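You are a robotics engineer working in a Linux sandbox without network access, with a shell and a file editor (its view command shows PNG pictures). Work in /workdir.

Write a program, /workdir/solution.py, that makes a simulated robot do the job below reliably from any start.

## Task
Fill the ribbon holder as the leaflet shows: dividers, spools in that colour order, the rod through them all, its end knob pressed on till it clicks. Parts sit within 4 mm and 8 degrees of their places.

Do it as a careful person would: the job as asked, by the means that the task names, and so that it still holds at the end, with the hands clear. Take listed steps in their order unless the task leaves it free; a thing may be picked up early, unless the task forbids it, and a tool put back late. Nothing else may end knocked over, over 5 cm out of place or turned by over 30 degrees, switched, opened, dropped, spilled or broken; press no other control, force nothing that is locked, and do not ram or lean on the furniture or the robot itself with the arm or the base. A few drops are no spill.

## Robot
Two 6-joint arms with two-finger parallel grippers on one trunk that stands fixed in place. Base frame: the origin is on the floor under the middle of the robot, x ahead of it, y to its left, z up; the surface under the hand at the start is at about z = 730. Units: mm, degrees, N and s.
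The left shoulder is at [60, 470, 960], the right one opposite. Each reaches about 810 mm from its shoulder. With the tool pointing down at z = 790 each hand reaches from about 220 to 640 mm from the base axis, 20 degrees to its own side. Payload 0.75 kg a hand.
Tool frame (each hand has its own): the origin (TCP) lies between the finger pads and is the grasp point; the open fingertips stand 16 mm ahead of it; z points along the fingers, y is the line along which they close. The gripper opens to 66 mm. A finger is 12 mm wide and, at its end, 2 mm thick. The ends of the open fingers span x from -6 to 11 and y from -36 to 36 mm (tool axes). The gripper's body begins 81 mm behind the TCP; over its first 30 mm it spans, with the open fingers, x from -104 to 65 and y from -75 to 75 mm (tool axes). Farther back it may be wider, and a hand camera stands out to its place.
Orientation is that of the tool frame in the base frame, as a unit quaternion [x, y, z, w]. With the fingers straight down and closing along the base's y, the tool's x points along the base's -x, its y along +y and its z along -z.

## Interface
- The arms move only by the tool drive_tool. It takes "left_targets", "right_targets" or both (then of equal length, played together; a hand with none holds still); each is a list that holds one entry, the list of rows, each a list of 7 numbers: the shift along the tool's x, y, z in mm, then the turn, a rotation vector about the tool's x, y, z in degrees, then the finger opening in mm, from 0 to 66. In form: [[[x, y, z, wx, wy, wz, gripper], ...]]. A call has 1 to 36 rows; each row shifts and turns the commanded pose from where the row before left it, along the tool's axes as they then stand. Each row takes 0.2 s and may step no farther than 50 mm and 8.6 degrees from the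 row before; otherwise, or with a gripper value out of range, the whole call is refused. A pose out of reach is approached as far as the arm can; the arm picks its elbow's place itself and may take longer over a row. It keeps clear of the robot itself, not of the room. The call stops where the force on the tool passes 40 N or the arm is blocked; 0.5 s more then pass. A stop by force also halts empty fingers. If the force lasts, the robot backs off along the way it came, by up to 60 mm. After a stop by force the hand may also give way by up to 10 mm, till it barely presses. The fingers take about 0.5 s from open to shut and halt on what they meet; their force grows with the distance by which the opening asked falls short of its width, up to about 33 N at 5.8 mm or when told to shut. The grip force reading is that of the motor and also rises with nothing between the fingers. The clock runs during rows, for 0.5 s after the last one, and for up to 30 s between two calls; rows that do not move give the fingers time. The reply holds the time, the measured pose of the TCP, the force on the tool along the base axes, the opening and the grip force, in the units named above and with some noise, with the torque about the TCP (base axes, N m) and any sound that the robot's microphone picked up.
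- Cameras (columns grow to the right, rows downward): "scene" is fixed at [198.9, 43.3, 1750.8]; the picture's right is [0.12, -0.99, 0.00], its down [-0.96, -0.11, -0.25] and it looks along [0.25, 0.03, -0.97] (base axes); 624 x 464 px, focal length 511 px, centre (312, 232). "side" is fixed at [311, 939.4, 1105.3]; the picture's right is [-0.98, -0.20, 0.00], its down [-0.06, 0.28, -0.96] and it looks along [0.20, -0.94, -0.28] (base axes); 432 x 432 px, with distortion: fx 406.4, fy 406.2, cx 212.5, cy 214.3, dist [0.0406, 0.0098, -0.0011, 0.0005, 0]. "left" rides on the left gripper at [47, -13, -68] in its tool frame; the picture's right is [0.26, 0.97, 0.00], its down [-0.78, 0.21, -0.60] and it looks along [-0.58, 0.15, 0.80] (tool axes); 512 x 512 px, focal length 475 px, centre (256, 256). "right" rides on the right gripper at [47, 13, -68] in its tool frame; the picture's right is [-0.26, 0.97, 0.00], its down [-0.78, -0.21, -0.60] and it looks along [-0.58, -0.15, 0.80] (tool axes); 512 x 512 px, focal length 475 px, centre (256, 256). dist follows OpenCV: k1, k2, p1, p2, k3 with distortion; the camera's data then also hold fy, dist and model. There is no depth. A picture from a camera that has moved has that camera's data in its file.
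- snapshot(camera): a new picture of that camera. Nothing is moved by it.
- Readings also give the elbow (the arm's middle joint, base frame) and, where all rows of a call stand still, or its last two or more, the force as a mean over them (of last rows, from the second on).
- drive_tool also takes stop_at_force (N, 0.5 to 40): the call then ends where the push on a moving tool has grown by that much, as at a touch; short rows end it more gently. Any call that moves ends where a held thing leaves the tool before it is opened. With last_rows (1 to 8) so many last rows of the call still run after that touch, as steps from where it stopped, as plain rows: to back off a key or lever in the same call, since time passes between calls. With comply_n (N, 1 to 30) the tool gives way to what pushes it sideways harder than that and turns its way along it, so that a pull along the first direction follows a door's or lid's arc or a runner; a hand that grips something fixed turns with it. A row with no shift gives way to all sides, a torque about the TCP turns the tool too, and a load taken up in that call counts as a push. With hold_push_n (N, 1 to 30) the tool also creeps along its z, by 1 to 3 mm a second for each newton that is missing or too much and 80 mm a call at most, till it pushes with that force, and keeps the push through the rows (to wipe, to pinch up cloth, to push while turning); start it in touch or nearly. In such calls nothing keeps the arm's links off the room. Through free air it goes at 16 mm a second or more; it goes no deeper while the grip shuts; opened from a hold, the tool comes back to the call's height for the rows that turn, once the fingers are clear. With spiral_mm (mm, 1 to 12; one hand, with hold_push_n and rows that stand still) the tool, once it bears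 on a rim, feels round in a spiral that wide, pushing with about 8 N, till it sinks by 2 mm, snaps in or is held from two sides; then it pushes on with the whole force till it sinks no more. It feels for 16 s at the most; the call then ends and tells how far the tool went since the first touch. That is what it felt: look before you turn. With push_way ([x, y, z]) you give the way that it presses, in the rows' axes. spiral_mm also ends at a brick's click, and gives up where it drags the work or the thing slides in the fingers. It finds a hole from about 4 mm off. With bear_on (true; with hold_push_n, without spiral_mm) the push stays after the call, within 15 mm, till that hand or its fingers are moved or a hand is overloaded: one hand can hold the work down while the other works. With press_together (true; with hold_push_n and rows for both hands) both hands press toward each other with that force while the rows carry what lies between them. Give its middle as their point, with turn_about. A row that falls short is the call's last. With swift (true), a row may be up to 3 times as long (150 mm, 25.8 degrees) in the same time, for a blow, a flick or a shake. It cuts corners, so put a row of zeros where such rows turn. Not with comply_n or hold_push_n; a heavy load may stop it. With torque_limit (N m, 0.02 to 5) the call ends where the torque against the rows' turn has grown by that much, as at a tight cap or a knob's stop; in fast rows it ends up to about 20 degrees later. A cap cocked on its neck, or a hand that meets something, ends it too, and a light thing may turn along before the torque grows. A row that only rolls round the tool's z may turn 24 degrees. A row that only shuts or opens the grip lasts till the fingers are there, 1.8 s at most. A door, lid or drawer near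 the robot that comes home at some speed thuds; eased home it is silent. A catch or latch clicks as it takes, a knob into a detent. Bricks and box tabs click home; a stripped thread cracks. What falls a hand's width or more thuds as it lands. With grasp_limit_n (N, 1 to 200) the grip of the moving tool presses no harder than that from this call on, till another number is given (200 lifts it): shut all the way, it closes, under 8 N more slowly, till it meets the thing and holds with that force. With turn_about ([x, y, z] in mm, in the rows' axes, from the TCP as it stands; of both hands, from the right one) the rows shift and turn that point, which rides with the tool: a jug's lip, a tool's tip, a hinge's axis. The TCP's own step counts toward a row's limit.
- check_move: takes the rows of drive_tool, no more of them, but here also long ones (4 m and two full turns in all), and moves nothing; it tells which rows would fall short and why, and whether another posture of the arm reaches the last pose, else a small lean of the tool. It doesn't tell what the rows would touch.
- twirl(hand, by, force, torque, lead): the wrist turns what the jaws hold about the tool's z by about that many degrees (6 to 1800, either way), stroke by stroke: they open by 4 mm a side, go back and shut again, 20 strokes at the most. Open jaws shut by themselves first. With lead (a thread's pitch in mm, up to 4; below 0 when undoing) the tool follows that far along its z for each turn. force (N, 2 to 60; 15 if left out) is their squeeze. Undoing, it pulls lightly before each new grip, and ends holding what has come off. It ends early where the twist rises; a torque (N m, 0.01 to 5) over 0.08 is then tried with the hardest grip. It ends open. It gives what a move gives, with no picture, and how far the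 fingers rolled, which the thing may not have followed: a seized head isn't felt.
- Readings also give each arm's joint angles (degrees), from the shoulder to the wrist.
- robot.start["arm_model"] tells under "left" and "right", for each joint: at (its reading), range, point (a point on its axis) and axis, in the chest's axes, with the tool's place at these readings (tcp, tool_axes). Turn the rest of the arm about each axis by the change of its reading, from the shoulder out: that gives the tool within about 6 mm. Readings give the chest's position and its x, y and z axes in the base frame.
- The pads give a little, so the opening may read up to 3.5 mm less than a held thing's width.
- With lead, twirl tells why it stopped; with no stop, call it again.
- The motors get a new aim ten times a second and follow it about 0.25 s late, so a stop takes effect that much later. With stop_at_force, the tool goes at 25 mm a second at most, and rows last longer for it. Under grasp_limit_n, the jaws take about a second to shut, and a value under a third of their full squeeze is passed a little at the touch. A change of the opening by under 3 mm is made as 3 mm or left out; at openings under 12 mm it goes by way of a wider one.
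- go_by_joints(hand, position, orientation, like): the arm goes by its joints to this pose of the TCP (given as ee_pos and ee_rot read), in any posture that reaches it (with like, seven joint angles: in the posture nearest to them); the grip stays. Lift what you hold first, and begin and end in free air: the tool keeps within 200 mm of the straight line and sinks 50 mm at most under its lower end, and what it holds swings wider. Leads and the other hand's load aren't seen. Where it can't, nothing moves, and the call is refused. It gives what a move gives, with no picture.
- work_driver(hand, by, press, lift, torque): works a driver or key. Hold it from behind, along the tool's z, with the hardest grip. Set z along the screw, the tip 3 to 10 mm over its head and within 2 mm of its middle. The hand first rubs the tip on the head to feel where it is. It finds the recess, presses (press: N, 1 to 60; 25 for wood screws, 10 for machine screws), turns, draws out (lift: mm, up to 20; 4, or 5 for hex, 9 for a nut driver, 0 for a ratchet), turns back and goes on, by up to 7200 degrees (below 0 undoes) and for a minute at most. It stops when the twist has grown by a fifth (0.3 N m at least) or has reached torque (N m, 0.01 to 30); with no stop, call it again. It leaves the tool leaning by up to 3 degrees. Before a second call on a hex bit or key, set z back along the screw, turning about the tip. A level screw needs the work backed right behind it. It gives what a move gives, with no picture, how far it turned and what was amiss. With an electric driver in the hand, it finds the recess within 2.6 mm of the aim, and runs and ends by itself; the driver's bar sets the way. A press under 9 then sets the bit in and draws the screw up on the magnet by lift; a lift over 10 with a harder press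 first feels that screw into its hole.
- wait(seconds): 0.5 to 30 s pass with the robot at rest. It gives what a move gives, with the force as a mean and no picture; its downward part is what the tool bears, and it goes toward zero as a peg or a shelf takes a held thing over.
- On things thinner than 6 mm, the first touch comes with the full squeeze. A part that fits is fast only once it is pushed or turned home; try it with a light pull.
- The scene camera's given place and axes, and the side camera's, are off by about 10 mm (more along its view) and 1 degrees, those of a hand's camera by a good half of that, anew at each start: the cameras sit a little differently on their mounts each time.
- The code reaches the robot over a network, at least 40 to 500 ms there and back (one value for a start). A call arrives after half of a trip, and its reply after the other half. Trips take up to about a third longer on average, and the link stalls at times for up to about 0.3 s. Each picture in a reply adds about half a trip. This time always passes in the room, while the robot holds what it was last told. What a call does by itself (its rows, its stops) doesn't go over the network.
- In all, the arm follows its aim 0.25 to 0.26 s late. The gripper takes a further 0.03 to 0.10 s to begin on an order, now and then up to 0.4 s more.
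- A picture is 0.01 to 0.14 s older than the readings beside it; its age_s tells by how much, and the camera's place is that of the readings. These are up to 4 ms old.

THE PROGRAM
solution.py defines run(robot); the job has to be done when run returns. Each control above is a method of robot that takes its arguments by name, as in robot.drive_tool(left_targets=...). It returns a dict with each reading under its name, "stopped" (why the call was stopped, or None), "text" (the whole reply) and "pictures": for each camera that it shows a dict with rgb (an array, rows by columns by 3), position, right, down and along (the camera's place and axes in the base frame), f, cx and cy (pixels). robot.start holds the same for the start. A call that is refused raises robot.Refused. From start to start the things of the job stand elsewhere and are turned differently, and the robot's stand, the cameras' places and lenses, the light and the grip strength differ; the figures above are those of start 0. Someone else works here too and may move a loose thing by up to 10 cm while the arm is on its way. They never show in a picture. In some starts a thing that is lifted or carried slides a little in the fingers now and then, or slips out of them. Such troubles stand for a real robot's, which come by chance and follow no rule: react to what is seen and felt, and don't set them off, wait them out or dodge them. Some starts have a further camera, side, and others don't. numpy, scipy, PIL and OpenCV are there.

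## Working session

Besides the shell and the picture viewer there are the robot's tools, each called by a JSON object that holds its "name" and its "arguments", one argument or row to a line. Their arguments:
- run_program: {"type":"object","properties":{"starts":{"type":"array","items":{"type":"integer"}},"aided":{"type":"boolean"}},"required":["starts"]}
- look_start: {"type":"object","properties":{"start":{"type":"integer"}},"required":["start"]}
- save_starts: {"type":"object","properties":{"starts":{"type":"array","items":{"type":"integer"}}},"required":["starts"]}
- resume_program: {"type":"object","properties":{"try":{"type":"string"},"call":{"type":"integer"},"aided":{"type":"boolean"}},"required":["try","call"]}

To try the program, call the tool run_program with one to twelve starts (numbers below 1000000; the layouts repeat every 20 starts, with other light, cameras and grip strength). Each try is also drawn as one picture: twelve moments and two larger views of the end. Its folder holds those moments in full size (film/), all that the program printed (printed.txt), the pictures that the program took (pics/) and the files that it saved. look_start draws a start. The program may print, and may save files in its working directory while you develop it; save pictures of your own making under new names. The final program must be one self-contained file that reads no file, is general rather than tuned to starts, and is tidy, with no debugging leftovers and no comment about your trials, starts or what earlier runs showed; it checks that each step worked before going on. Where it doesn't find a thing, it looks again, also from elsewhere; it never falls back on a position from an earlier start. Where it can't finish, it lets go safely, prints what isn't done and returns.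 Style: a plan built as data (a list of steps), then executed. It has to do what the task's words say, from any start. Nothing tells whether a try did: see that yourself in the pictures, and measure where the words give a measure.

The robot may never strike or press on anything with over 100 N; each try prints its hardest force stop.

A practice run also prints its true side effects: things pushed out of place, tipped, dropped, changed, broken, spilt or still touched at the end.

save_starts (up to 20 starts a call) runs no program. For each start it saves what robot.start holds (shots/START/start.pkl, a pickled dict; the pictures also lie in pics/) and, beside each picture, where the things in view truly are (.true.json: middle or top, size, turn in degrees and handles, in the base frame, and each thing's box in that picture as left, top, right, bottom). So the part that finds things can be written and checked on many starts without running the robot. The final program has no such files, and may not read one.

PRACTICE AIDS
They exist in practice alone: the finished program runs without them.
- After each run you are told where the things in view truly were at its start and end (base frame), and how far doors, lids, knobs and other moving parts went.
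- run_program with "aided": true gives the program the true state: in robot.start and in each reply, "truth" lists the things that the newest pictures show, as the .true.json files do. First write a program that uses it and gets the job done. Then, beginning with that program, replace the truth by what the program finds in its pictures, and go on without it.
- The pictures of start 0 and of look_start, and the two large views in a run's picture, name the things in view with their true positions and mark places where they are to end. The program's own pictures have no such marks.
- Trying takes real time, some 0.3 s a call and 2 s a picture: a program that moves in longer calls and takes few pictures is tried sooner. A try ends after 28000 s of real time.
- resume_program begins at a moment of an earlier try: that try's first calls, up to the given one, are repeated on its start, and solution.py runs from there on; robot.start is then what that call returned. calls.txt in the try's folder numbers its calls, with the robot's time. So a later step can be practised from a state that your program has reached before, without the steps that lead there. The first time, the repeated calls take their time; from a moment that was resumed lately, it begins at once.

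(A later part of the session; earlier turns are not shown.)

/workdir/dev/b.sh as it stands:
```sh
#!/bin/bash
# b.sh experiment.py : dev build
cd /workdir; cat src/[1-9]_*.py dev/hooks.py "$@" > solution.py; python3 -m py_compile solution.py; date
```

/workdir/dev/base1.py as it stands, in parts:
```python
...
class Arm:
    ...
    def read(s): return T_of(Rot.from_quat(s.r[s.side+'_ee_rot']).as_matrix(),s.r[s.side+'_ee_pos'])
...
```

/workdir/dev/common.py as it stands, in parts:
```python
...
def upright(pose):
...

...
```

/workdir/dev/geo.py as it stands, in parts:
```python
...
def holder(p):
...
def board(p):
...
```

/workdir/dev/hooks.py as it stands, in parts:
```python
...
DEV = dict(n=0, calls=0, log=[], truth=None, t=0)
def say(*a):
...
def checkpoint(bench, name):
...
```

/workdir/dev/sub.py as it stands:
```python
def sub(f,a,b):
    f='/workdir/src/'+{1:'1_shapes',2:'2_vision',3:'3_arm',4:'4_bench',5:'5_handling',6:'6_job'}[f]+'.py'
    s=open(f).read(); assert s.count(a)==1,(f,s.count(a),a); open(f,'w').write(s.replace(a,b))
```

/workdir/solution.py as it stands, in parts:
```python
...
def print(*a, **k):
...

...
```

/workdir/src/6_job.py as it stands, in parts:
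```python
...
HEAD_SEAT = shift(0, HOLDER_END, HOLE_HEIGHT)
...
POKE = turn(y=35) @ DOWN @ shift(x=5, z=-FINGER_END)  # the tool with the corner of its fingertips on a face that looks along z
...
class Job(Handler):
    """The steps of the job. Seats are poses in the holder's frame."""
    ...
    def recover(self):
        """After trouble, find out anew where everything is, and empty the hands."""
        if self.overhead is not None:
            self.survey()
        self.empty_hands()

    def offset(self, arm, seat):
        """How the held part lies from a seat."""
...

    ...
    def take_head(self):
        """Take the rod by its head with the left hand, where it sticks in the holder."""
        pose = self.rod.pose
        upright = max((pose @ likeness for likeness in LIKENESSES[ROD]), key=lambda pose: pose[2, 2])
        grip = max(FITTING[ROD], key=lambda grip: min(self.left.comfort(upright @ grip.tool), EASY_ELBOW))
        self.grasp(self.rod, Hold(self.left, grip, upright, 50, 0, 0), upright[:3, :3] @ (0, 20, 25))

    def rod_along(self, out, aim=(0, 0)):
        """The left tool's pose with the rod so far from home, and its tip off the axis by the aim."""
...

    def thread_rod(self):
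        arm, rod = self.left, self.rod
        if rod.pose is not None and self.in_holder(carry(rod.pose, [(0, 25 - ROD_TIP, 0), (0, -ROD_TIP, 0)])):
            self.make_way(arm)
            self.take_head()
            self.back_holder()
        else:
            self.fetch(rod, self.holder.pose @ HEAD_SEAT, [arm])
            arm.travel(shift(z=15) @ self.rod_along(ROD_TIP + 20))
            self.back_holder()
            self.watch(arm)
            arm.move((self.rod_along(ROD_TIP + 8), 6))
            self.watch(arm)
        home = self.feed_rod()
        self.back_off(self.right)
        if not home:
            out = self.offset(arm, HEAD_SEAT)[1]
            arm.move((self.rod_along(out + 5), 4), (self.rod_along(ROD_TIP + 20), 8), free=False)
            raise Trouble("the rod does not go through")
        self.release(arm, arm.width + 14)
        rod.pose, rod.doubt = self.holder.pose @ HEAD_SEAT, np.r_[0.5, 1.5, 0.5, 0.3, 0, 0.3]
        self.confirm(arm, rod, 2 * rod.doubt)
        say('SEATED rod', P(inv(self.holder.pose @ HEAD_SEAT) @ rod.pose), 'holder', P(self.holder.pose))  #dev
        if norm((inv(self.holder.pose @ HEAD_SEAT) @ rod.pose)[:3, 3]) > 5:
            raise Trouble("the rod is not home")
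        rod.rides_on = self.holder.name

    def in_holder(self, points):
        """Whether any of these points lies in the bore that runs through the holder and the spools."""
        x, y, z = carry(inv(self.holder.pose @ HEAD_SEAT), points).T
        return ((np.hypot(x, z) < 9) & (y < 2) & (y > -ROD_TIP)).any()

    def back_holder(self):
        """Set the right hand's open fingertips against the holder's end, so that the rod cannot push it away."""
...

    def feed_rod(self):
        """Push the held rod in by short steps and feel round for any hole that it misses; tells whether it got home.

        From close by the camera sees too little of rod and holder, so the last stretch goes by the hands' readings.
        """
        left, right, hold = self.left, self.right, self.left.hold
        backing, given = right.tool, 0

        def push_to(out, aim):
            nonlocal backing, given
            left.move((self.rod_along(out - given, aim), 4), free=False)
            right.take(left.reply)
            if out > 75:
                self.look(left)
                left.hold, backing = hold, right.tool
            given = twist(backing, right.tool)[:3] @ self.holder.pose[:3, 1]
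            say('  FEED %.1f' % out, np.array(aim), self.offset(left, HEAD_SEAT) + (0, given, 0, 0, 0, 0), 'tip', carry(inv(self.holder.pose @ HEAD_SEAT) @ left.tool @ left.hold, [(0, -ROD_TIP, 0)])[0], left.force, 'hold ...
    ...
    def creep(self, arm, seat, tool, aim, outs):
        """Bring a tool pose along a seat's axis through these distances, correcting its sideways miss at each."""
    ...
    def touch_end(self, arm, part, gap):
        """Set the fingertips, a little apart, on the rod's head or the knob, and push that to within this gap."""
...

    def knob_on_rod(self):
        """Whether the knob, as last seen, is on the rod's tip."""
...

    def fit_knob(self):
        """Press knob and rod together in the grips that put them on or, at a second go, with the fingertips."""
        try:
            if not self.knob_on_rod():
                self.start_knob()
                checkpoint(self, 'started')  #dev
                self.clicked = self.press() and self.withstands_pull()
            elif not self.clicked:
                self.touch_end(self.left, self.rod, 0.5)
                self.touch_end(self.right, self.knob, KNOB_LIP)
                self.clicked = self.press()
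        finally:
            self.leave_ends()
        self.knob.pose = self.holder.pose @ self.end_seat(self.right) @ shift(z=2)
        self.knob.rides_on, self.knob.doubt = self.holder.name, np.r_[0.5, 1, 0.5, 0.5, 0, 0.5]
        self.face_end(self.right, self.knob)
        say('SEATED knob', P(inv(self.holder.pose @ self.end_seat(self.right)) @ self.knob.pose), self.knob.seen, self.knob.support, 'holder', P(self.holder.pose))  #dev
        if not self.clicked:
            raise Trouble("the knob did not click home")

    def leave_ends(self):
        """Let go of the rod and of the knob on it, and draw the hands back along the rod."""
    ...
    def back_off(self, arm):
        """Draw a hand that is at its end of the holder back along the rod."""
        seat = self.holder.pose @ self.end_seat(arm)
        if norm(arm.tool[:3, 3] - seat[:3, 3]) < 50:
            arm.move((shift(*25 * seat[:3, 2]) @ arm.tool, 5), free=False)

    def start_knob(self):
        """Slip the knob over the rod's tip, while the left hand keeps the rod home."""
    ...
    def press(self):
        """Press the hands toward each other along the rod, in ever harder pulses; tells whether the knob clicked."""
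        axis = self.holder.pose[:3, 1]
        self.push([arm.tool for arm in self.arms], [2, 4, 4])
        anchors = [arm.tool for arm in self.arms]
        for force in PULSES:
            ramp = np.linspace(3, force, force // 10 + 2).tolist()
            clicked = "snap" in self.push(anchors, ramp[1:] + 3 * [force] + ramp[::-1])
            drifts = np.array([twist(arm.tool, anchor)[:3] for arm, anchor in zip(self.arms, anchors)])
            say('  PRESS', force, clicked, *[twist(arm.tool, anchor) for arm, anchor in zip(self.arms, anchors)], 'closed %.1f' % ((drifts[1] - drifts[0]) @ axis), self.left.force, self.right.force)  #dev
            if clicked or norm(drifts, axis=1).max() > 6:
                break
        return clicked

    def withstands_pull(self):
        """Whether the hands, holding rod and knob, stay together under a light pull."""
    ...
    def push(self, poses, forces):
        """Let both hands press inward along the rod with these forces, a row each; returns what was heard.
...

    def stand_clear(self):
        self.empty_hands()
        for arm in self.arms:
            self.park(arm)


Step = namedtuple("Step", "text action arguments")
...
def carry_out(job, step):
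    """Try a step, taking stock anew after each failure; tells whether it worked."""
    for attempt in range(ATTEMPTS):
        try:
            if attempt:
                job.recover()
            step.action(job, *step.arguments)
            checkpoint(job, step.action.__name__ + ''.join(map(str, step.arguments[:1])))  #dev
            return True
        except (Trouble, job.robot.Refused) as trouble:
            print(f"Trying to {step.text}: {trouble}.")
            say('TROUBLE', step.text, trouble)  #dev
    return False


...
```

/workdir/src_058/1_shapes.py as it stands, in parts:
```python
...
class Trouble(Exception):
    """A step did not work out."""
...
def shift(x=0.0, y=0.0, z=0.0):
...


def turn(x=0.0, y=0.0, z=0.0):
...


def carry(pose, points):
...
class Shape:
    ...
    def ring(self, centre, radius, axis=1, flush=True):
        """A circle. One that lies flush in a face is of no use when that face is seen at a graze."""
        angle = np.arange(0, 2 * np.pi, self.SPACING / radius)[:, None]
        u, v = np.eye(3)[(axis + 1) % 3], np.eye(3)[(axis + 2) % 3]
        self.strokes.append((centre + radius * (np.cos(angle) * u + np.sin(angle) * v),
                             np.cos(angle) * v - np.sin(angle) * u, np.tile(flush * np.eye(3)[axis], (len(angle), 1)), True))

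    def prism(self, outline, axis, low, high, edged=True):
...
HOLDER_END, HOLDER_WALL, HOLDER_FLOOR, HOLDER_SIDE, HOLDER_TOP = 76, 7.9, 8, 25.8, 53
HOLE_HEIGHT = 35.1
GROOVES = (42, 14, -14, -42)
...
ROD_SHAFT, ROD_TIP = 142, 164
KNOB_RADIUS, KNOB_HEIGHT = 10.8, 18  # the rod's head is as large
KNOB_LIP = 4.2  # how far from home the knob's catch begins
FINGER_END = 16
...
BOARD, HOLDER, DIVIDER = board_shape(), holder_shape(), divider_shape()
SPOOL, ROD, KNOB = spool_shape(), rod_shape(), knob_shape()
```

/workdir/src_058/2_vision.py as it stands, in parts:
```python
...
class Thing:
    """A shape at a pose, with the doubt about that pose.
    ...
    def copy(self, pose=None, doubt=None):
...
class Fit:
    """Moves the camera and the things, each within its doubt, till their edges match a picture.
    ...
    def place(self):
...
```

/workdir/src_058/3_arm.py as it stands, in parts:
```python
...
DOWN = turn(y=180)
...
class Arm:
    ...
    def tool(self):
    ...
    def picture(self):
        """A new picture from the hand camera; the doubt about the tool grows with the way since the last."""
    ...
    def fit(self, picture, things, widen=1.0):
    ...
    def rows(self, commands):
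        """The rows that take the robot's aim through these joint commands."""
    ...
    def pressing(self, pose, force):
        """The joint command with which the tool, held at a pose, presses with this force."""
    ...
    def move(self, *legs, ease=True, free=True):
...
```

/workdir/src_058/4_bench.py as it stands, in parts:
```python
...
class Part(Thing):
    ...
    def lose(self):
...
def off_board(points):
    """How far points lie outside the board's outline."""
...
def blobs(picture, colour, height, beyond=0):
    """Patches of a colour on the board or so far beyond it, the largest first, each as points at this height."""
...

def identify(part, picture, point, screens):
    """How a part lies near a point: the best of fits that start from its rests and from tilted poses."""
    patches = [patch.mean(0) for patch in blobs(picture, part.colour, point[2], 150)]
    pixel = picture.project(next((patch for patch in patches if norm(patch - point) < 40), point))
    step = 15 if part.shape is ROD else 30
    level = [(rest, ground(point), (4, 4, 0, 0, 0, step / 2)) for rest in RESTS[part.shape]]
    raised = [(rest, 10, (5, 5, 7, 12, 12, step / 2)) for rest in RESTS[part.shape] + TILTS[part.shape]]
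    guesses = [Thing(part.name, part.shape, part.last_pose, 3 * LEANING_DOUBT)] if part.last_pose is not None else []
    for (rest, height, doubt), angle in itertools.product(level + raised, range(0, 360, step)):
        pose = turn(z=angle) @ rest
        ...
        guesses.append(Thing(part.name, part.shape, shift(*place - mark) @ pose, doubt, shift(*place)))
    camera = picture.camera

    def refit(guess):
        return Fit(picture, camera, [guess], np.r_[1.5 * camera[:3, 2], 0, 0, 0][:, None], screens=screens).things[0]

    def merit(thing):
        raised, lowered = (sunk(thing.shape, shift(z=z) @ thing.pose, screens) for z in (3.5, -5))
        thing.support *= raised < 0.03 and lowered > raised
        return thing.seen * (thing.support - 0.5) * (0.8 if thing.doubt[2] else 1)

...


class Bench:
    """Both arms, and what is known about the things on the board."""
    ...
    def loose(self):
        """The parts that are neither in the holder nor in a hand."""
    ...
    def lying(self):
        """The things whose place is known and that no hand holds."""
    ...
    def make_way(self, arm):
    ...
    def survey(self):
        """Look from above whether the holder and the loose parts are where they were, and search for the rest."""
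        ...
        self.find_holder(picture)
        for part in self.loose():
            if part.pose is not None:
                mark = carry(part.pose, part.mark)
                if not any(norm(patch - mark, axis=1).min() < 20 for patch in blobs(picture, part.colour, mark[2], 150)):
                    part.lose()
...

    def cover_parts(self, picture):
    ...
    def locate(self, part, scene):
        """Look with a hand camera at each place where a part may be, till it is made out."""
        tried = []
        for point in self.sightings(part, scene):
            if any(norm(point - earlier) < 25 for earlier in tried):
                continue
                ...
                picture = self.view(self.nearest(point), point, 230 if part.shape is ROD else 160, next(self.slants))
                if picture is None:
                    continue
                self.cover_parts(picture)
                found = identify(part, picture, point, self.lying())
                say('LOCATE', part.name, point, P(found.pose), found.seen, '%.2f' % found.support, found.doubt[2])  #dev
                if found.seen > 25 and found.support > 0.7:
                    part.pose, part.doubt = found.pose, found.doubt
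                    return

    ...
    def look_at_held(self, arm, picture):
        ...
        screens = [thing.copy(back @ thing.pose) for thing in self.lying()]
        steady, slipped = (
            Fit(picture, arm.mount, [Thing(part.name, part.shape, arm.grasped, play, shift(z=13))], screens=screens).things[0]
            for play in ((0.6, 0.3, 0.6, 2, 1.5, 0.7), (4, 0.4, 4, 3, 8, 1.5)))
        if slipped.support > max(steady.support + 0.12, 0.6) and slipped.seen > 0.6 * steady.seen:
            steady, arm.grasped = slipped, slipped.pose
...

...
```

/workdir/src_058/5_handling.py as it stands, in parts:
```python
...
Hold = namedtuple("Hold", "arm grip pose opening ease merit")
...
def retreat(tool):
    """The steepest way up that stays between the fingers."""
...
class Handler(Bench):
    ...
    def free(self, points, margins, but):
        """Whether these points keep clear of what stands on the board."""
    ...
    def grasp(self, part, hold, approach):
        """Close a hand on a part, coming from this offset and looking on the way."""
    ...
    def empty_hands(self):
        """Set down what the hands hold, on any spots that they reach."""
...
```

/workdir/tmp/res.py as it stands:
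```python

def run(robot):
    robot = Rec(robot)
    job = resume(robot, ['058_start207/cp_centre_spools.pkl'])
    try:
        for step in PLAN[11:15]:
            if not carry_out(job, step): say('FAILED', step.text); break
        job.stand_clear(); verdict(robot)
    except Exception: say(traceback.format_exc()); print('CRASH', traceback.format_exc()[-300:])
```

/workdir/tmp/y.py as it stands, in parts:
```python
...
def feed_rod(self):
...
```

```bash
cd /workdir; cp -r src src_063; python3 - <<'EOF'
exec(open('dev/sub.py').read())
sub(4,'''        for part in self.loose():
            if part.pose is None:
                self.locate(part, picture)
''','''        searched = []
        while lost := [part for part in self.loose() if part.pose is None and part not in searched]:
            searched.append(lost[0])
            self.locate(lost[0], picture)
''')
sub(4,'''                if picture is None:
                    continue
                self.cover_parts(picture)
''','''                if picture is None:
                    continue
                for other in self.loose():
                    if other.pose is not None and other.seen > 60 and other.support < 0.4 < self.board.support:
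                        other.lose()
                self.cover_parts(picture)
''')
sub(4,'''found.support > 0.7:''','''found.support > (0.78 if part.shape is SPOOL or off_board(point) > 0 else 0.7):''')
sub(4,'''"""Look with a hand camera at each place where a part may be, till it is made out."""''','''"""Look with a hand camera at each place where a part may be, till it is made out.

        Neighbours that prove to have been knocked aside count as lost too.
        """''')
EOF
grep -n "does not reach" -B12 runs/063_start244/dev.txt | sed -E 's/dtool \[[^]]*\]//' | cut -c1-220; grep -A8 "does not reach" runs/063_start244/dev.txt | cut -c1-220
```

```text
137-[c231 t414]   creep 2.0 [0 0] [-0.4 -1.1  3.6] trim [0. 0.] [-4.1  4.5  2. ]
138-[c232 t415]   creep 2.0 [0 0] [0.7 1.2 0.9] trim [-0.3 -0.8] [-2.7  2.5  1.7]
139-[c233 t415]   look l n455 sup0.93  board:21/1.00 holder:434/0.93 orange:21/1.00 yellow:206/0.98 HELD 189/0.96 [ 0.   0.   0.  -0.1 -0.  -0. ]
140-[c234 t417]   creep -0.5 [0 0] [-0.4 -0.6  0. ] trim [0.2 0.1] [ 0.6 -1.   1.6]
141-[c241 t426]   look l n1072 sup0.92  board:155/0.97 holder:917/0.91 red:54/0.84 orange:159/0.93 yellow:159/0.88 green:156/0.88 
142-[c241 t426] SEATED green spool [-1.  -1.   0.1 -0.3 -0.  -0.2] holder [ 0.3  0.1  0.8  0.   0.  -0.2]
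143-[c241 t426] CHECKPOINT lay_spoolgreen
144-[c241 t426] route purple spool left width 18 open 46 ease 43 tool [-131.9 -198.1   52.9   -0.   -50.    -0. ] grip [ -5.5   0.   33.    0.  -20.    0. ] spot None
145-[c245 t437]   look l n670 sup0.90  board:350/0.93 holder:49/0.81 d1:46/0.84 d2:52/0.83 d3:54/0.82 d4:24/0.89 purple:95/0.98 
146-[c247 t440]   look l n719 sup0.82  board:385/0.79 d2:45/0.75 d3:16/0.82 purple:260/0.89 
147-[c247 t440]   miss [ 1.6  0.3  0.5 -0.5  0.2  0.4]
148-[c249 t442]   gap 17.0 31.8 [-2.  -0.5 -1.3 -0.1 -0.2 -0.2]
149:[c249 t442] TROUBLE lay the purple spool in its bay the left hand does not reach that far
[c249 t442] TROUBLE lay the purple spool in its bay the left hand does not reach that far
[c253 t450] find_holder [ 0.1 -0.2  0.8  0.   0.  -0.5] 0.7654471
[c255 t457]   look l n318 sup0.89 dtool [-0.2  0.9 -0.3  0.   0.   0. ] board:235/0.90 holder:83/0.84 HELD 186/0.93 [-0.6  0.2 -0.2 -0.7 -0.6 -0.4]
[c256 t459]   lower 2.0 [-0.7  0.4  1.3  0.2 -0.   0.2] [-1.1 -0.4  2.6]
[c257 t460]   lower -3.2 [-0.7  0.7 -0.4  0.2  0.2  0.2] [-2.9  4.3  7.7]
[c264 t467]   look l n868 sup0.92 dtool [-0.   0.1  0.5  0.1  0.2  0.1] board:422/0.94 holder:297/0.88 d1:11/0.97 yellow:24/0.94 green:138/0.88 purple:138/0.91 
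[c264 t467]   stands [-4.7 -1.5  0.   0.   0.  -0.3]
[c264 t467] route purple spool left width 18 open 46 ease 70 tool [-190.2 -125.8   59.5   -0.   -25.    -0.1] grip [ -6.8   0.   32.5   0.  -25.    0. ] spot None
[c267 t472]   look l n845 sup0.93 dtool [ 0.2 -0.   0.  -0.  -0.   0. ] board:447/0.95 holder:262/0.86 yellow:12/0.90 green:125/0.88 purple:130/0.97 
```

```bash
cd /workdir; cat > dev/final.sh <<'EOF'
#!/bin/bash
# final.sh : the finished program
cd /workdir; (for f in src/[1-9]_*.py; do [ $f != src/1_shapes.py ] && echo; cat $f; done) | grep -v '#dev$' > solution.py; python3 -m py_compile solution.py && wc solution.py; grep -nE "say\(|checkpoint|#dev|\bP\(" solution.py; awk 'length>120{print FILENAME": "FNR": "length}' solution.py; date
EOF
chmod +x dev/final.sh; dev/final.sh; python3 -c "import pyflakes" ; python3 --version; python3 - <<'EOF'
import ast,collections
t=ast.parse(open('/workdir/solution.py').read())
names=collections.Counter()
for n in ast.walk(t):
    if isinstance(n,ast.Name) and isinstance(n.ctx,ast.Load): names[n.id]+=1
    if isinstance(n,ast.Attribute) and isinstance(n.ctx,ast.Load): names[n.attr]+=1
for n in ast.walk(t):
    if isinstance(n,(ast.FunctionDef,ast.ClassDef)) and not names[n.name] and not n.name.startswith('__'): print('unused def',n.name)
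    if isinstance(n,ast.Name) and isinstance(n.ctx,ast.Store) and not names[n.id] and n.id!='_': print('unused name',n.id,n.lineno)
    if isinstance(n,ast.Attribute) and isinstance(n.ctx,ast.Store) and not names[n.attr]: print('unused attr',n.attr,n.lineno)
    if isinstance(n,ast.FunctionDef):
        loads={x.id for x in ast.walk(n) if isinstance(x,ast.Name) and isinstance(x.ctx,ast.Load)}
        for x in ast.walk(n):
            if isinstance(x,ast.Name) and isinstance(x.ctx,ast.Store) and x.id not in loads and x.id!='_': print('unused local',n.name,x.id,x.lineno)
        for a in n.args.args:
            if a.arg not in loads and a.arg!='self': print('unused arg',n.name,a.arg)
EOF
```

```text
 1921 11152 93129 solution.py
solution.py: 87: 125
solution.py: 407: 122
solution.py: 1017: 121
solution.py: 1048: 121
solution.py: 1063: 126
solution.py: 1160: 126
solution.py: 1263: 127
solution.py: 1291: 121
solution.py: 1495: 127
solution.py: 1775: 121
solution.py: 1871: 125
solution.py: 1890: 122
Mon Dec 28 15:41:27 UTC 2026
Python 3.13.15
unused def run
unused local press axis 1844
unused local push own 1872
unused local push own 1873Traceback (most recent call last):
  File "<string>", line 1, in <module>
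    import pyflakes
ModuleNotFoundError: No module named 'pyflakes'
```

```bash
cd /workdir; for n in 87 407 1017 1048 1063 1160 1263 1291 1495 1775 1871 1890; do sed -n "${n},$((n+1))p" solution.py; echo --; done; sed -n 283,292p solution.py | cat -A | cut -c1-80
```

```text
                             np.cos(angle) * v - np.sin(angle) * u, np.tile(flush * np.eye(3)[axis], (len(angle), 1)), True))

--
        self.moves = np.array([[False] + [mover is None or mover.name in (thing.name, thing.rides_on) for thing in things]
                               for mover in [None, *things]])
--
        fit = Fit(picture, self.overhead, [thing.copy(doubt=thing.doubt * [3, 3, 0, 0, 0, 1]) for thing in self.lying()])
        for thing, fitted in zip(self.lying(), fit.things):
--
                if not any(norm(patch - mark, axis=1).min() < 20 for patch in blobs(picture, part.colour, mark[2], 150)):
                    part.lose()
--
            return [patch.mean(0) for patch in blobs(picture, part.colour, 15)[:2] + blobs(picture, part.colour, 15, 150)[:3]]

--
            Fit(picture, arm.mount, [Thing(part.name, part.shape, arm.grasped, play, shift(z=13))], screens=screens).things[0]
            for play in ((0.6, 0.3, 0.6, 2, 1.5, 0.7), (4, 0.4, 4, 3, 8, 1.5)))
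--
            if not (above.all() and all(self.free(points + back * retreat(tool), margin + margins, part) for back in (0, 20))):
                break
--
        for x, y, angle, rest in sorted(choices, key=lambda c: c[0] + abs(c[1] - middle) + 1.5 * abs(c[2]) + 150 * c[3]):
            pose = shift(x, y) @ turn(z=angle) @ RESTS[part.shape][rest]
--
POKE = turn(y=35) @ DOWN @ shift(x=5, z=-FINGER_END)  # the tool with the corner of its fingertips on a face that looks along z
PULSES = (15, 18, 21, 24, 27, 30, 34, 38)  # N
--
        self.creep(arm, seat, lambda: POKE, (0, 0), KNOB_HEIGHT + np.r_[out + np.arange(13, 3, -3), min(out, gap) + 0.5])

--
            steps = [arm.rows([arm.pressing(pose, way * force * axis)]) for arm, pose, way in zip(self.arms, poses, (-1, 1))]
            for own, step in zip(rows, steps):
--
    *(Step(f"slot divider {number + 1} into its grooves", Job.slot_divider, (number,)) for number in range(len(GROOVES))),
    *(Step(f"lay the {colour} spool in its bay", Job.lay_spool, (colour,)) for colour in COLOUR_ORDER),
--
$
$
# ------------------------------------------------------------------ pictures$
$
class Picture:$
    """A camera's picture, ready for edge searches."""$
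$
    BINS = 8$
$
    def __init__(self, shot):$
```

```bash
cd /workdir; python3 - <<'EOF'
exec(open('dev/sub.py').read())
sub(1,'''        self.strokes.append((centre + radius * (np.cos(angle) * u + np.sin(angle) * v),
                             np.cos(angle) * v - np.sin(angle) * u, np.tile(flush * np.eye(3)[axis], (len(angle), 1)), True))
''','''        faces = np.tile(flush * np.eye(3)[axis], (len(angle), 1))
        self.strokes.append((centre + radius * (np.cos(angle) * u + np.sin(angle) * v),
                             np.cos(angle) * v - np.sin(angle) * u, faces, True))
''')
sub(2,'''        self.moves = np.array([[False] + [mover is None or mover.name in (thing.name, thing.rides_on) for thing in things]
                               for mover in [None, *things]])
''','''        self.moves = np.array([[False] + [mover is None or mover.name in (thing.name, thing.rides_on)
                                          for thing in things] for mover in [None, *things]])
''')
sub(4,'''        fit = Fit(picture, self.overhead, [thing.copy(doubt=thing.doubt * [3, 3, 0, 0, 0, 1]) for thing in self.lying()])
        for thing, fitted in zip(self.lying(), fit.things):
''','''        guesses = [thing.copy(doubt=thing.doubt * [3, 3, 0, 0, 0, 1]) for thing in self.lying()]
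        for thing, fitted in zip(self.lying(), Fit(picture, self.overhead, guesses).things):
''')
sub(4,'''                if not any(norm(patch - mark, axis=1).min() < 20 for patch in blobs(picture, part.colour, mark[2], 150)):
''','''                patches = blobs(picture, part.colour, mark[2], 150)
                if not any(norm(patch - mark, axis=1).min() < 20 for patch in patches):
''')
sub(4,'''            return [patch.mean(0) for patch in blobs(picture, part.colour, 15)[:2] + blobs(picture, part.colour, 15, 150)[:3]]
''','''            found = blobs(picture, part.colour, 15)[:2] + blobs(picture, part.colour, 15, 150)[:3]
            return [patch.mean(0) for patch in found]
''')
sub(4,'''        steady, slipped = (
            Fit(picture, arm.mount, [Thing(part.name, part.shape, arm.grasped, play, shift(z=13))], screens=screens).things[0]
            for play in ((0.6, 0.3, 0.6, 2, 1.5, 0.7), (4, 0.4, 4, 3, 8, 1.5)))
''','''        guesses = (Thing(part.name, part.shape, arm.grasped, play, shift(z=13))
                   for play in ((0.6, 0.3, 0.6, 2, 1.5, 0.7), (4, 0.4, 4, 3, 8, 1.5)))
        steady, slipped = (Fit(picture, arm.mount, [guess], screens=screens).things[0] for guess in guesses)
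''')
sub(5,'''            if not (above.all() and all(self.free(points + back * retreat(tool), margin + margins, part) for back in (0, 20))):
''','''            clear = (self.free(points + back * retreat(tool), margin + margins, part) for back in (0, 20))
            if not (above.all() and all(clear)):
''')
sub(5,'''        for x, y, angle, rest in sorted(choices, key=lambda c: c[0] + abs(c[1] - middle) + 1.5 * abs(c[2]) + 150 * c[3]):
''','''        ranked = sorted((x + abs(y - middle) + 1.5 * abs(angle) + 150 * rest, x, y, angle, rest)
                        for x, y, angle, rest in choices)
        for _, x, y, angle, rest in ranked:
''')
sub(6,'''POKE = turn(y=35) @ DOWN @ shift(x=5, z=-FINGER_END)  # the tool with the corner of its fingertips on a face that looks along z
''','''POKE = turn(y=35) @ DOWN @ shift(x=5, z=-FINGER_END)  # the tool with its fingertips on a face that looks along z
''')
sub(6,'''        self.creep(arm, seat, lambda: POKE, (0, 0), KNOB_HEIGHT + np.r_[out + np.arange(13, 3, -3), min(out, gap) + 0.5])
''','''        outs = np.r_[out + np.arange(13, 3, -3), min(out, gap) + 0.5]
        self.creep(arm, seat, lambda: POKE, (0, 0), KNOB_HEIGHT + outs)
''')
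sub(6,'''            steps = [arm.rows([arm.pressing(pose, way * force * axis)]) for arm, pose, way in zip(self.arms, poses, (-1, 1))]
''','''            steps = [arm.rows([arm.pressing(pose, way * force * axis)])
                     for arm, pose, way in zip(self.arms, poses, (-1, 1))]
''')
sub(6,'''    *(Step(f"slot divider {number + 1} into its grooves", Job.slot_divider, (number,)) for number in range(len(GROOVES))),
''','''    *(Step(f"slot divider {k + 1} into its grooves", Job.slot_divider, (k,)) for k in range(len(GROOVES))),
''')
sub(6,'''        axis = self.holder.pose[:3, 1]
        self.push([arm.tool for arm in self.arms], [2, 4, 4])
''','''        axis = self.holder.pose[:3, 1]  #dev
        self.push([arm.tool for arm in self.arms], [2, 4, 4])
''')
# rod and knob in the bore
sub(4,'''def identify(part, picture, point, screens):
''','''def threaded(part, holder):
    """Whether the rod or the knob reaches into the bore that runs through the holder and the spools."""
    x, y, z = carry(inv(holder.pose) @ part.pose, part.shape.skin).T
    in_bore = (np.hypot(x, z - HOLE_HEIGHT) < 9) & (y < HOLDER_END + 2) & (y > HOLDER_END - ROD_TIP)
    return part.shape in (ROD, KNOB) and in_bore.any()


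def identify(part, picture, point, screens):
''')
sub(4,'''        thing.support *= raised < 0.03 and lowered > raised
''','''        thing.support *= (raised < 0.03 and lowered > raised) or threaded(thing, holder)
''')
sub(4,'''    camera = picture.camera

    def refit''','''    camera, holder = picture.camera, next(thing for thing in screens if thing.shape is HOLDER)

    def refit''')
sub(6,'''    def in_holder(self, points):
        """Whether any of these points lies in the bore that runs through the holder and the spools."""
        x, y, z = carry(inv(self.holder.pose @ HEAD_SEAT), points).T
        return ((np.hypot(x, z) < 9) & (y < 2) & (y > -ROD_TIP)).any()

''','')
sub(6,'''        if rod.pose is not None and self.in_holder(carry(rod.pose, [(0, 25 - ROD_TIP, 0), (0, -ROD_TIP, 0)])):
            self.make_way(arm)
            self.take_head()
            self.back_holder()
''','''        if rod.pose is not None and threaded(rod, self.holder):
            self.make_way(arm)
            self.take_head()
            self.back_holder()
''')
sub(6,'''        home = self.feed_rod()
        self.back_off(self.right)
        if not home:
            out = self.offset(arm, HEAD_SEAT)[1]
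            arm.move((self.rod_along(out + 5), 4), (self.rod_along(ROD_TIP + 20), 8), free=False)
            raise''','''        home = self.feed_rod()
        self.back_off(self.right)
        if not home:
            out = self.offset(arm, HEAD_SEAT)[1]
            arm.move((self.rod_along(out + 5), 4), (self.rod_along(ROD_TIP + 20), 8), free=False)
            rod.rides_on = None
            raise''')
sub(6,'''            raise Trouble("the rod is not home")
        rod.rides_on = self.holder.name
''','''            raise Trouble("the rod is not home")
''')
sub(6,'''        backing, given = right.tool, 0
''','''        backing, given = right.tool, 0
        self.rod.rides_on = self.holder.name
''')
sub(6,'''        self.grasp(self.rod, Hold(self.left, grip, upright, 50, 0, 0), upright[:3, :3] @ (0, 20, 25))
''','''        self.grasp(self.rod, Hold(self.left, grip, upright, 50, 0, 0), upright[:3, :3] @ (0, 20, 25))
        self.rod.rides_on = self.holder.name
''')
sub(6,'''        if self.overhead is not None:
            self.survey()
        self.empty_hands()
''','''        self.leave_ends()
        if self.overhead is not None:
            self.survey()
        self.empty_hands()
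''')
sub(6,'''        try:
            if not self.knob_on_rod():
                self.start_knob()
                checkpoint(self, 'started')  #dev
                self.clicked = self.press() and self.withstands_pull()
            elif not self.clicked:
                self.touch_end(self.left, self.rod, 0.5)
                self.touch_end(self.right, self.knob, KNOB_LIP)
                self.clicked = self.press()
        finally:
            self.leave_ends()
''','''        if not self.rod.rides_on:
            self.thread_rod()
        if not self.knob_on_rod():
            self.start_knob()
            checkpoint(self, 'started')  #dev
            self.clicked = self.press() and self.withstands_pull()
        elif not self.clicked:
            self.touch_end(self.left, self.rod, 0.5)
            self.touch_end(self.right, self.knob, KNOB_LIP)
            self.clicked = self.press()
        self.leave_ends()
''')
sub(6,'''        if norm(arm.tool[:3, 3] - seat[:3, 3]) < 50:
''','''        place = carry(inv(seat), arm.tool[:3, 3])
        if place[2] > 0 and norm(place) < 50:
''')
sub(6,'''    def stand_clear(self):
        self.empty_hands()
''','''    def stand_clear(self):
        self.leave_ends()
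        self.empty_hands()
''')
sub(6,"except (Trouble, job.robot.Refused) as trouble:","except (Trouble, job.robot.Refused, np.linalg.LinAlgError) as trouble:")
EOF
dev/final.sh; cat dev/res.sh; grep -n "CHECKPOINT" runs/062_start230/dev.txt | tail -7; ls runs/062_start230/*.pkl | tail -20 | tr '\n' ' '
```

```text
 1935 11215 93682 solution.py
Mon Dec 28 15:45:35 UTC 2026
#!/bin/bash
# res.sh CHECKPOINT_PATH FIRST_STEP LAST_STEP [extra.py] : build a resume program
cd /workdir
cat > tmp/res.py <<EOT

def run(robot):
    robot = Rec(robot)
    job = resume(robot, ['$1'])
    try:
        for step in PLAN[$2:$3]:
            if not carry_out(job, step): say('FAILED', step.text); break
        job.stand_clear(); verdict(robot)
    except Exception: say(traceback.format_exc()); print('CRASH', traceback.format_exc()[-300:])
EOT
dev/b.sh dev/full.py $4 tmp/res.py
183:[c277 t445] CHECKPOINT centre_spools
235:[c343 t552] CHECKPOINT thread_rod
249:[c370 t612] CHECKPOINT both
270:[c391 t638] CHECKPOINT started
276:[c403 t656] CHECKPOINT fit_knob
280:[c411 t678] CHECKPOINT centre_spools2
281:[c413 t684] CHECKPOINT stand_clear
runs/062_start230/cp_both.pkl runs/062_start230/cp_centre_spools.pkl runs/062_start230/cp_centre_spools2.pkl runs/062_start230/cp_fit_knob.pkl runs/062_start230/cp_get_ready.pkl runs/062_start230/cp_lay_spoolgreen.pkl runs/062_start230/cp_lay_spoolorange.pkl runs/062_start230/cp_lay_spoolpurple.pkl runs/062_start230/cp_lay_spoolred.pkl runs/062_start230/cp_lay_spoolyellow.pkl runs/062_start230/cp_slot_divider0.pkl runs/062_start230/cp_slot_divider1.pkl runs/062_start230/cp_slot_divider2.pkl runs/062_start230/cp_slot_divider3.pkl runs/062_start230/cp_stand_clear.pkl runs/062_start230/cp_started.pkl runs/062_start230/cp_thread_rod.pkl 
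```

```bash
cd /workdir; cat > dev/chaos.py <<'EOF'

CH = dict(rng=None, left=dict(rod=2, knob=2, other=4, watch=5, feed=1))
def chance(kind, p):
    if CH['rng'] is None: CH['rng'] = np.random.default_rng(int(abs(DEV['start']['left_ee_pos'][0]) * 10))
    if CH['left'][kind] and CH['rng'].random() < p:
        CH['left'][kind] -= 1; return True
_confirm = Bench.confirm
def confirm(self, arm, thing, doubt=None):
    _confirm(self, arm, thing, doubt)
    kind = thing.name if thing.name in ('rod', 'knob') else 'other'
    if chance(kind, 0.03 if kind == 'other' else 0.3 if threaded(thing, self.holder) else 0.03):
        say('INJECT lose', thing.name); thing.lose(); raise Trouble('injected')
Bench.confirm = confirm
_watch = Job.watch
def watch(self, arm):
    _watch(self, arm)
    if chance('watch', 0.06 if self.rod.rides_on or self.left.held is self.rod else 0.015):
        say('INJECT watch', arm.side, arm.held and arm.held.name); raise Trouble('injected')
Job.watch = watch
_along = Job.rod_along
def rod_along(self, out, aim=(0, 0)):
    if 5 < out < 150 and chance('feed', 0.04): say('INJECT feed %.0f' % out); raise Trouble('injected')
    return _along(self, out, aim)
Job.rod_along = rod_along
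import builtins
def print(*a, **k):
    if k or not str(a[0]).startswith('Trying'): builtins.print(*a, **k)
EOF
dev/b.sh dev/full.py dev/chaos.py
```

```text
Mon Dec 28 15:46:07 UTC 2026
```

{"name": "run_program", "arguments": {
  "starts": [260,261,263,264,265,266,270,272],
  "aided": true
}}

```text
start 260: the program ran to its end; ended at 2794 s after 1113 calls; force stops 0; side effects: none; picture: runs/064_start260/film.png
truly, at the start (base frame, mm): ribbon spool middle [380.0, -25.0, 765.0], turned 0.0 degrees; ribbon spool middle [380.0, -181.0, 765.0], turned 0.0 degrees; ribbon spool middle [380.0, -129.0, 765.0], turned 0.0 degrees; ribbon spool middle [380.0, 27.0, 765.0], turned 0.0 degrees; ribbon spool middle [380.0, -77.0, 765.0], turned 0.0 degrees; divider middle [530.0, -68.0, 759.0], turned -90.0 degrees; divider middle [530.0, -108.0, 759.0], turned -90.0 degrees; divider middle [530.0, -148.0, 759.0], turned -90.0 degrees; divider middle [530.0, -188.0, 759.0], turned -90.0 degrees; spool rod middle [360.0, 324.0, 757.0], turned -179.0 degrees; end knob middle [346.0, 133.0, 748.0], turned 7.0 degrees; ribbon holder middle [490.0, 122.0, 767.0], turned -90.0 degrees; ribbon work board middle [450.0, 122.0, 744.0], turned -90.0 degrees
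truly, at the end (base frame, mm): ribbon spool middle [488.0, 184.0, 775.0], turned 179.0 degrees; ribbon spool middle [490.0, 157.0, 775.0], turned -1.0 degrees; ribbon spool middle [487.0, 130.0, 775.0], turned -2.0 degrees; ribbon spool middle [489.0, 101.0, 775.0], turned 0.0 degrees; ribbon spool middle [483.0, 73.0, 775.0], turned 178.0 degrees; divider middle [489.0, 171.0, 769.0], turned -92.0 degrees; divider middle [488.0, 143.0, 769.0], turned -92.0 degrees; divider middle [488.0, 115.0, 769.0], turned -92.0 degrees; divider middle [487.0, 87.0, 769.0], turned -92.0 degrees; spool rod middle [488.0, 134.0, 774.0], turned -166.0 degrees; end knob middle [313.0, 27.0, 748.0], turned 49.0 degrees; leaf pane middle [446.0, 608.0, 739.0], turned 0.0 degrees; leaf pane middle [444.0, 692.0, 739.0], turned -94.0 degrees; leaf pane middle [552.0, 596.0, 739.0], turned 144.0 degrees
Not done: press the knob on till it clicks; check that the spools are still centred.

start 261: the program ran to its end; ended at 1150 s after 699 calls; force stops 0; side effects: none; picture: runs/064_start261/film.png
truly, at the start (base frame, mm): ribbon spool middle [330.0, 25.0, 765.0], turned 0.0 degrees; ribbon spool middle [330.0, -131.0, 765.0], turned 0.0 degrees; ribbon spool middle [330.0, -79.0, 765.0], turned 0.0 degrees; ribbon spool middle [330.0, 77.0, 765.0], turned 0.0 degrees; ribbon spool middle [330.0, -27.0, 765.0], turned 0.0 degrees; divider middle [480.0, -18.0, 759.0], turned -90.0 degrees; divider middle [480.0, -58.0, 759.0], turned -90.0 degrees; divider middle [480.0, -98.0, 759.0], turned -90.0 degrees; divider middle [480.0, -138.0, 759.0], turned -90.0 degrees; spool rod middle [310.0, 374.0, 757.0], turned -179.0 degrees; end knob middle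 [325.0, 231.0, 748.0], turned 84.0 degrees; ribbon holder middle [440.0, 172.0, 767.0], turned -90.0 degrees; ribbon work board middle [400.0, 172.0, 744.0], turned -90.0 degrees; ribbon holder leaflet middle [722.0, 95.0, 863.0], turned -88.0 degrees
truly, at the end (base frame, mm): ribbon spool middle [449.0, 234.0, 775.0], turned -3.0 degrees; ribbon spool middle [443.0, 206.0, 775.0], turned -3.0 degrees; ribbon spool middle [442.0, 178.0, 775.0], turned 177.0 degrees; ribbon spool middle [440.0, 149.0, 775.0], turned -7.0 degrees; ribbon spool middle [438.0, 121.0, 775.0], turned 176.0 degrees; divider middle [447.0, 219.0, 769.0], turned -93.0 degrees; divider middle [445.0, 191.0, 769.0], turned -93.0 degrees; divider middle [444.0, 163.0, 769.0], turned -93.0 degrees; divider middle [442.0, 135.0, 769.0], turned 87.0 degrees; spool rod middle [444.0, 181.0, 774.0], turned -167.0 degrees; end knob middle [439.0, 92.0, 774.0], turned 177.0 degrees; leaf pane middle [396.0, 658.0, 739.0], turned 0.0 degrees; leaf pane middle [394.0, 742.0, 739.0], turned -94.0 degrees; ribbon holder middle [444.0, 177.0, 767.0], turned -93.0 degrees; ribbon work board middle [400.0, 172.0, 744.0], turned -90.0 degrees
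The ribbon holder is filled.

start 263: the program ran to its end; ended at 1397 s after 651 calls; force stops 0; side effects: none; picture: runs/064_start263/film.png
truly, at the start (base frame, mm): ribbon spool middle [330.0, -125.0, 765.0], turned 0.0 degrees; ribbon spool middle [330.0, -281.0, 765.0], turned 0.0 degrees; ribbon spool middle [330.0, -229.0, 765.0], turned 0.0 degrees; ribbon spool middle [330.0, -73.0, 765.0], turned 0.0 degrees; ribbon spool middle [330.0, -177.0, 765.0], turned 0.0 degrees; divider middle [480.0, -168.0, 759.0], turned -90.0 degrees; divider middle [480.0, -208.0, 759.0], turned -90.0 degrees; divider middle [480.0, -248.0, 759.0], turned -90.0 degrees; divider middle [480.0, -288.0, 759.0], turned -90.0 degrees; spool rod middle [310.0, 224.0, 757.0], turned -179.0 degrees; end knob middle [354.0, -19.0, 748.0], turned -73.0 degrees; ribbon holder middle [440.0, 22.0, 767.0], turned -90.0 degrees; ribbon work board middle [400.0, 22.0, 744.0], turned -90.0 degrees; ribbon holder leaflet middle [738.0, 3.0, 863.0], turned -103.0 degrees
truly, at the end (base frame, mm): ribbon spool middle [442.0, 78.0, 775.0], turned -1.0 degrees; ribbon spool middle [444.0, 49.0, 775.0], turned -3.0 degrees; ribbon spool middle [444.0, 24.0, 775.0], turned -1.0 degrees; ribbon spool middle [443.0, -5.0, 775.0], turned 0.0 degrees; ribbon spool middle [439.0, -35.0, 775.0], turned -4.0 degrees; divider middle [443.0, 64.0, 769.0], turned -91.0 degrees; divider middle [442.0, 36.0, 769.0], turned -91.0 degrees; divider middle [442.0, 8.0, 769.0], turned -91.0 degrees; divider middle [441.0, -20.0, 769.0], turned -91.0 degrees; spool rod middle [442.0, 26.0, 774.0], turned -165.0 degrees; end knob middle [354.0, -19.0, 748.0], turned -73.0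 degrees; light switch rocker middle [886.0, -400.0, 1143.0], turned to 7.0 degrees (shut -7.0, open 7.0); ribbon holder leaflet middle [738.0, 3.0, 863.0], turned -103.0 degrees
truly, parts that move: light switch rocker turns from -7 (shut) to 7 (open) degrees: 7 at the start, 7 to 7 on the way, 7 at the end
Not done: push the rod through from the left; press the knob on till it clicks; check that the spools are still centred.

start 264: the program ran to its end; ended at 1573 s after 720 calls; force stops 0; side effects: none; picture: runs/064_start264/film.png
truly, at the start (base frame, mm): ribbon spool middle [430.0, -25.0, 765.0], turned 0.0 degrees; ribbon spool middle [430.0, -181.0, 765.0], turned 0.0 degrees; ribbon spool middle [430.0, -129.0, 765.0], turned 0.0 degrees; ribbon spool middle [430.0, 27.0, 765.0], turned 0.0 degrees; ribbon spool middle [430.0, -77.0, 765.0], turned 0.0 degrees; divider middle [580.0, -68.0, 759.0], turned -90.0 degrees; divider middle [580.0, -108.0, 759.0], turned -90.0 degrees; divider middle [580.0, -148.0, 759.0], turned -90.0 degrees; divider middle [580.0, -188.0, 759.0], turned -90.0 degrees; spool rod middle [410.0, 324.0, 757.0], turned -179.0 degrees; end knob middle [432.0, 172.0, 748.0], turned -152.0 degrees; ribbon work board middle [500.0, 122.0, 744.0], turned -90.0 degrees; ribbon holder middle [540.0, 122.0, 767.0], turned -90.0 degrees
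truly, at the end (base frame, mm): ribbon spool middle [540.0, 174.0, 775.0], turned -180.0 degrees; ribbon spool middle [541.0, 147.0, 775.0], turned 0.0 degrees; ribbon spool middle [543.0, 118.0, 775.0], turned 1.0 degrees; ribbon spool middle [543.0, 90.0, 775.0], turned 0.0 degrees; ribbon spool middle [540.0, 61.0, 775.0], turned 180.0 degrees; divider middle [542.0, 160.0, 769.0], turned -90.0 degrees; divider middle [542.0, 132.0, 769.0], turned -90.0 degrees; divider middle [542.0, 104.0, 769.0], turned -90.0 degrees; divider middle [542.0, 76.0, 769.0], turned -90.0 degrees; spool rod middle [542.0, 122.0, 774.0], turned -164.0 degrees; end knob middle [432.0, 172.0, 748.0], turned -152.0 degrees; leaf pane middle [496.0, 608.0, 739.0], turned 0.0 degrees; leaf pane middle [494.0, 692.0, 739.0], turned -94.0 degrees; leaf pane middle [602.0, 596.0, 739.0], turned 144.0 degrees
Not done: push the rod through from the left; press the knob on till it clicks; check that the spools are still centred.

start 265: the program ran to its end; ended at 1288 s after 717 calls; force stops 0; side effects: none; picture: runs/064_start265/film.png
truly, at the start (base frame, mm): ribbon spool middle [330.0, -25.0, 765.0], turned 0.0 degrees; ribbon spool middle [330.0, -181.0, 765.0], turned 0.0 degrees; ribbon spool middle [330.0, -129.0, 765.0], turned 0.0 degrees; ribbon spool middle [330.0, 27.0, 765.0], turned 0.0 degrees; ribbon spool middle [330.0, -77.0, 765.0], turned 0.0 degrees; divider middle [480.0, -68.0, 759.0], turned -90.0 degrees; divider middle [480.0, -108.0, 759.0], turned -90.0 degrees; divider middle [480.0, -148.0, 759.0], turned -90.0 degrees; divider middle [480.0, -188.0, 759.0], turned -90.0 degrees; spool rod middle [310.0, 324.0, 757.0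], turned -179.0 degrees; end knob middle [384.0, 14.0, 749.0], turned 179.0 degrees; ribbon holder middle [440.0, 122.0, 767.0], turned -90.0 degrees; ribbon work board middle [400.0, 122.0, 744.0], turned -90.0 degrees; ribbon holder leaflet middle [705.0, 7.0, 863.0], turned -93.0 degrees
truly, at the end (base frame, mm): ribbon spool middle [437.0, 186.0, 775.0], turned -179.0 degrees; ribbon spool middle [435.0, 160.0, 775.0], turned 0.0 degrees; ribbon spool middle [437.0, 130.0, 775.0], turned 0.0 degrees; ribbon spool middle [436.0, 102.0, 775.0], turned 0.0 degrees; ribbon spool middle [432.0, 75.0, 775.0], turned 180.0 degrees; divider middle [434.0, 173.0, 769.0], turned -89.0 degrees; divider middle [435.0, 144.0, 769.0], turned -90.0 degrees; divider middle [435.0, 116.0, 769.0], turned 90.0 degrees; divider middle [435.0, 88.0, 769.0], turned 90.0 degrees; spool rod middle [435.0, 134.0, 774.0], turned -179.0 degrees; end knob middle [436.0, 45.0, 774.0], turned 1.0 degrees; leaf pane middle [396.0, 608.0, 739.0], turned 0.0 degrees; leaf pane middle [394.0, 692.0, 739.0], turned -94.0 degrees; leaf pane middle [502.0, 596.0, 739.0], turned 144.0 degrees; leaf pane middle [495.0, 674.0, 739.0], turned 38.0 degrees
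The ribbon holder is filled.

start 266: the program ran to its end; ended at 1401 s after 772 calls; force stops 0; side effects: none; picture: runs/064_start266/film.png
truly, at the start (base frame, mm): ribbon spool middle [380.0, -75.0, 765.0], turned 0.0 degrees; ribbon spool middle [380.0, -231.0, 765.0], turned 0.0 degrees; ribbon spool middle [380.0, -179.0, 765.0], turned 0.0 degrees; ribbon spool middle [380.0, -23.0, 765.0], turned 0.0 degrees; ribbon spool middle [380.0, -127.0, 765.0], turned 0.0 degrees; divider middle [530.0, -118.0, 759.0], turned -90.0 degrees; divider middle [530.0, -158.0, 759.0], turned -90.0 degrees; divider middle [530.0, -198.0, 759.0], turned -90.0 degrees; divider middle [530.0, -238.0, 759.0], turned -90.0 degrees; spool rod middle [360.0, 274.0, 757.0], turned -179.0 degrees; end knob middle [350.0, 47.0, 748.0], turned 52.0 degrees; ribbon work board middle [450.0, 72.0, 744.0], turned -90.0 degrees; ribbon holder middle [490.0, 72.0, 767.0], turned -90.0 degrees
truly, at the end (base frame, mm): ribbon spool middle [489.0, 132.0, 775.0], turned 177.0 degrees; ribbon spool middle [488.0, 105.0, 775.0], turned -2.0 degrees; ribbon spool middle [488.0, 76.0, 775.0], turned -2.0 degrees; ribbon spool middle [490.0, 48.0, 775.0], turned 178.0 degrees; ribbon spool middle [489.0, 21.0, 775.0], turned -1.0 degrees; divider middle [491.0, 118.0, 769.0], turned -92.0 degrees; divider middle [490.0, 90.0, 769.0], turned -92.0 degrees; divider middle [488.0, 63.0, 769.0], turned -92.0 degrees; divider middle [488.0, 34.0, 769.0], turned -92.0 degrees; spool rod middle [490.0, 80.0, 774.0], turned 178.0 degrees; end knob middle [487.0, -9.0, 774.0], turned 178.0 degrees; leaf pane middle [446.0, 558.0, 739.0], turned 0.0 degrees;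 leaf pane middle [444.0, 642.0, 739.0], turned -94.0 degrees; leaf pane middle [552.0, 546.0, 739.0], turned 144.0 degrees; leaf pane middle [545.0, 624.0, 739.0], turned 38.0 degrees
The ribbon holder is filled.

start 270: the program ran to its end; ended at 917 s after 536 calls; force stops 0; side effects: none; picture: runs/064_start270/film.png
truly, at the start (base frame, mm): ribbon spool middle [330.0, -175.0, 765.0], turned 0.0 degrees; ribbon spool middle [330.0, -331.0, 765.0], turned 0.0 degrees; ribbon spool middle [330.0, -279.0, 765.0], turned 0.0 degrees; ribbon spool middle [330.0, -123.0, 765.0], turned 0.0 degrees; ribbon spool middle [330.0, -227.0, 765.0], turned 0.0 degrees; divider middle [480.0, -218.0, 759.0], turned -90.0 degrees; divider middle [480.0, -258.0, 759.0], turned -90.0 degrees; divider middle [480.0, -298.0, 759.0], turned -90.0 degrees; divider middle [480.0, -338.0, 759.0], turned -90.0 degrees; spool rod middle [310.0, 174.0, 757.0], turned -179.0 degrees; end knob middle [348.0, -66.0, 748.0], turned 163.0 degrees; ribbon holder middle [440.0, -28.0, 767.0], turned -90.0 degrees; ribbon work board middle [400.0, -28.0, 744.0], turned -90.0 degrees; ribbon holder leaflet middle [717.0, 8.0, 863.0], turned -86.0 degrees
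truly, at the end (base frame, mm): ribbon spool middle [446.0, 26.0, 775.0], turned -1.0 degrees; ribbon spool middle [447.0, -2.0, 775.0], turned -1.0 degrees; ribbon spool middle [445.0, -29.0, 775.0], turned -2.0 degrees; ribbon spool middle [442.0, -55.0, 775.0], turned -3.0 degrees; ribbon spool middle [443.0, -86.0, 775.0], turned -3.0 degrees; divider middle [445.0, 13.0, 769.0], turned -91.0 degrees; divider middle [444.0, -15.0, 769.0], turned -91.0 degrees; divider middle [443.0, -43.0, 769.0], turned -91.0 degrees; divider middle [443.0, -71.0, 769.0], turned -91.0 degrees; spool rod middle [444.0, -25.0, 774.0], turned -165.0 degrees; end knob middle [442.0, -114.0, 774.0], turned 179.0 degrees
The ribbon holder is filled.

start 272: the program ran to its end; ended at 2479 s after 962 calls; force stops 0; side effects: none; picture: runs/064_start272/film.png
truly, at the start (base frame, mm): ribbon spool middle [380.0, 25.0, 765.0], turned 0.0 degrees; ribbon spool middle [380.0, -131.0, 765.0], turned 0.0 degrees; ribbon spool middle [380.0, -79.0, 765.0], turned 0.0 degrees; ribbon spool middle [380.0, 77.0, 765.0], turned 0.0 degrees; ribbon spool middle [380.0, -27.0, 765.0], turned 0.0 degrees; divider middle [530.0, -18.0, 759.0], turned -90.0 degrees; divider middle [530.0, -58.0, 759.0], turned -90.0 degrees; divider middle [530.0, -98.0, 759.0], turned -90.0 degrees; divider middle [530.0, -138.0, 759.0], turned -90.0 degrees; spool rod middle [360.0, 374.0, 757.0], turned -179.0 degrees; end knob middle [402.0, 276.0, 748.0], turned -127.0 degrees; ribbon holder middle [490.0, 172.0, 767.0], turned -90.0 degrees; ribbon work board middle [450.0, 172.0, 744.0], turned -90.0 degrees
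truly, at the end (base frame, mm): ribbon spool middle [493.0, 228.0, 775.0], turned -179.0 degrees; ribbon spool middle [493.0, 200.0, 775.0], turned 0.0 degrees; ribbon spool middle [488.0, 172.0, 775.0], turned -179.0 degrees; ribbon spool middle [490.0, 146.0, 775.0], turned 1.0 degrees; ribbon spool middle [493.0, 117.0, 775.0], turned 180.0 degrees; divider middle [491.0, 215.0, 769.0], turned 90.0 degrees; divider middle [491.0, 186.0, 769.0], turned 90.0 degrees; divider middle [491.0, 159.0, 769.0], turned 90.0 degrees; divider middle [492.0, 130.0, 769.0], turned -90.0 degrees; spool rod middle [491.0, 176.0, 774.0], turned -164.0 degrees; end knob middle [402.0, 276.0, 748.0], turned -127.0 degrees; leaf pane middle [446.0, 658.0, 739.0], turned 0.0 degrees; leaf pane middle [444.0, 742.0, 739.0], turned -94.0 degrees; leaf pane middle [552.0, 646.0, 739.0], turned 144.0 degrees; ribbon work board middle [450.0, 171.0, 744.0], turned -90.0 degrees
truly, parts that move: light switch rocker turns from -7 (shut) to 7 (open) degrees: 7 at the start, 7 to 7 on the way, 7 at the end
Not done: push the rod through from the left; press the knob on till it clicks; check that the spools are still centred.
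```

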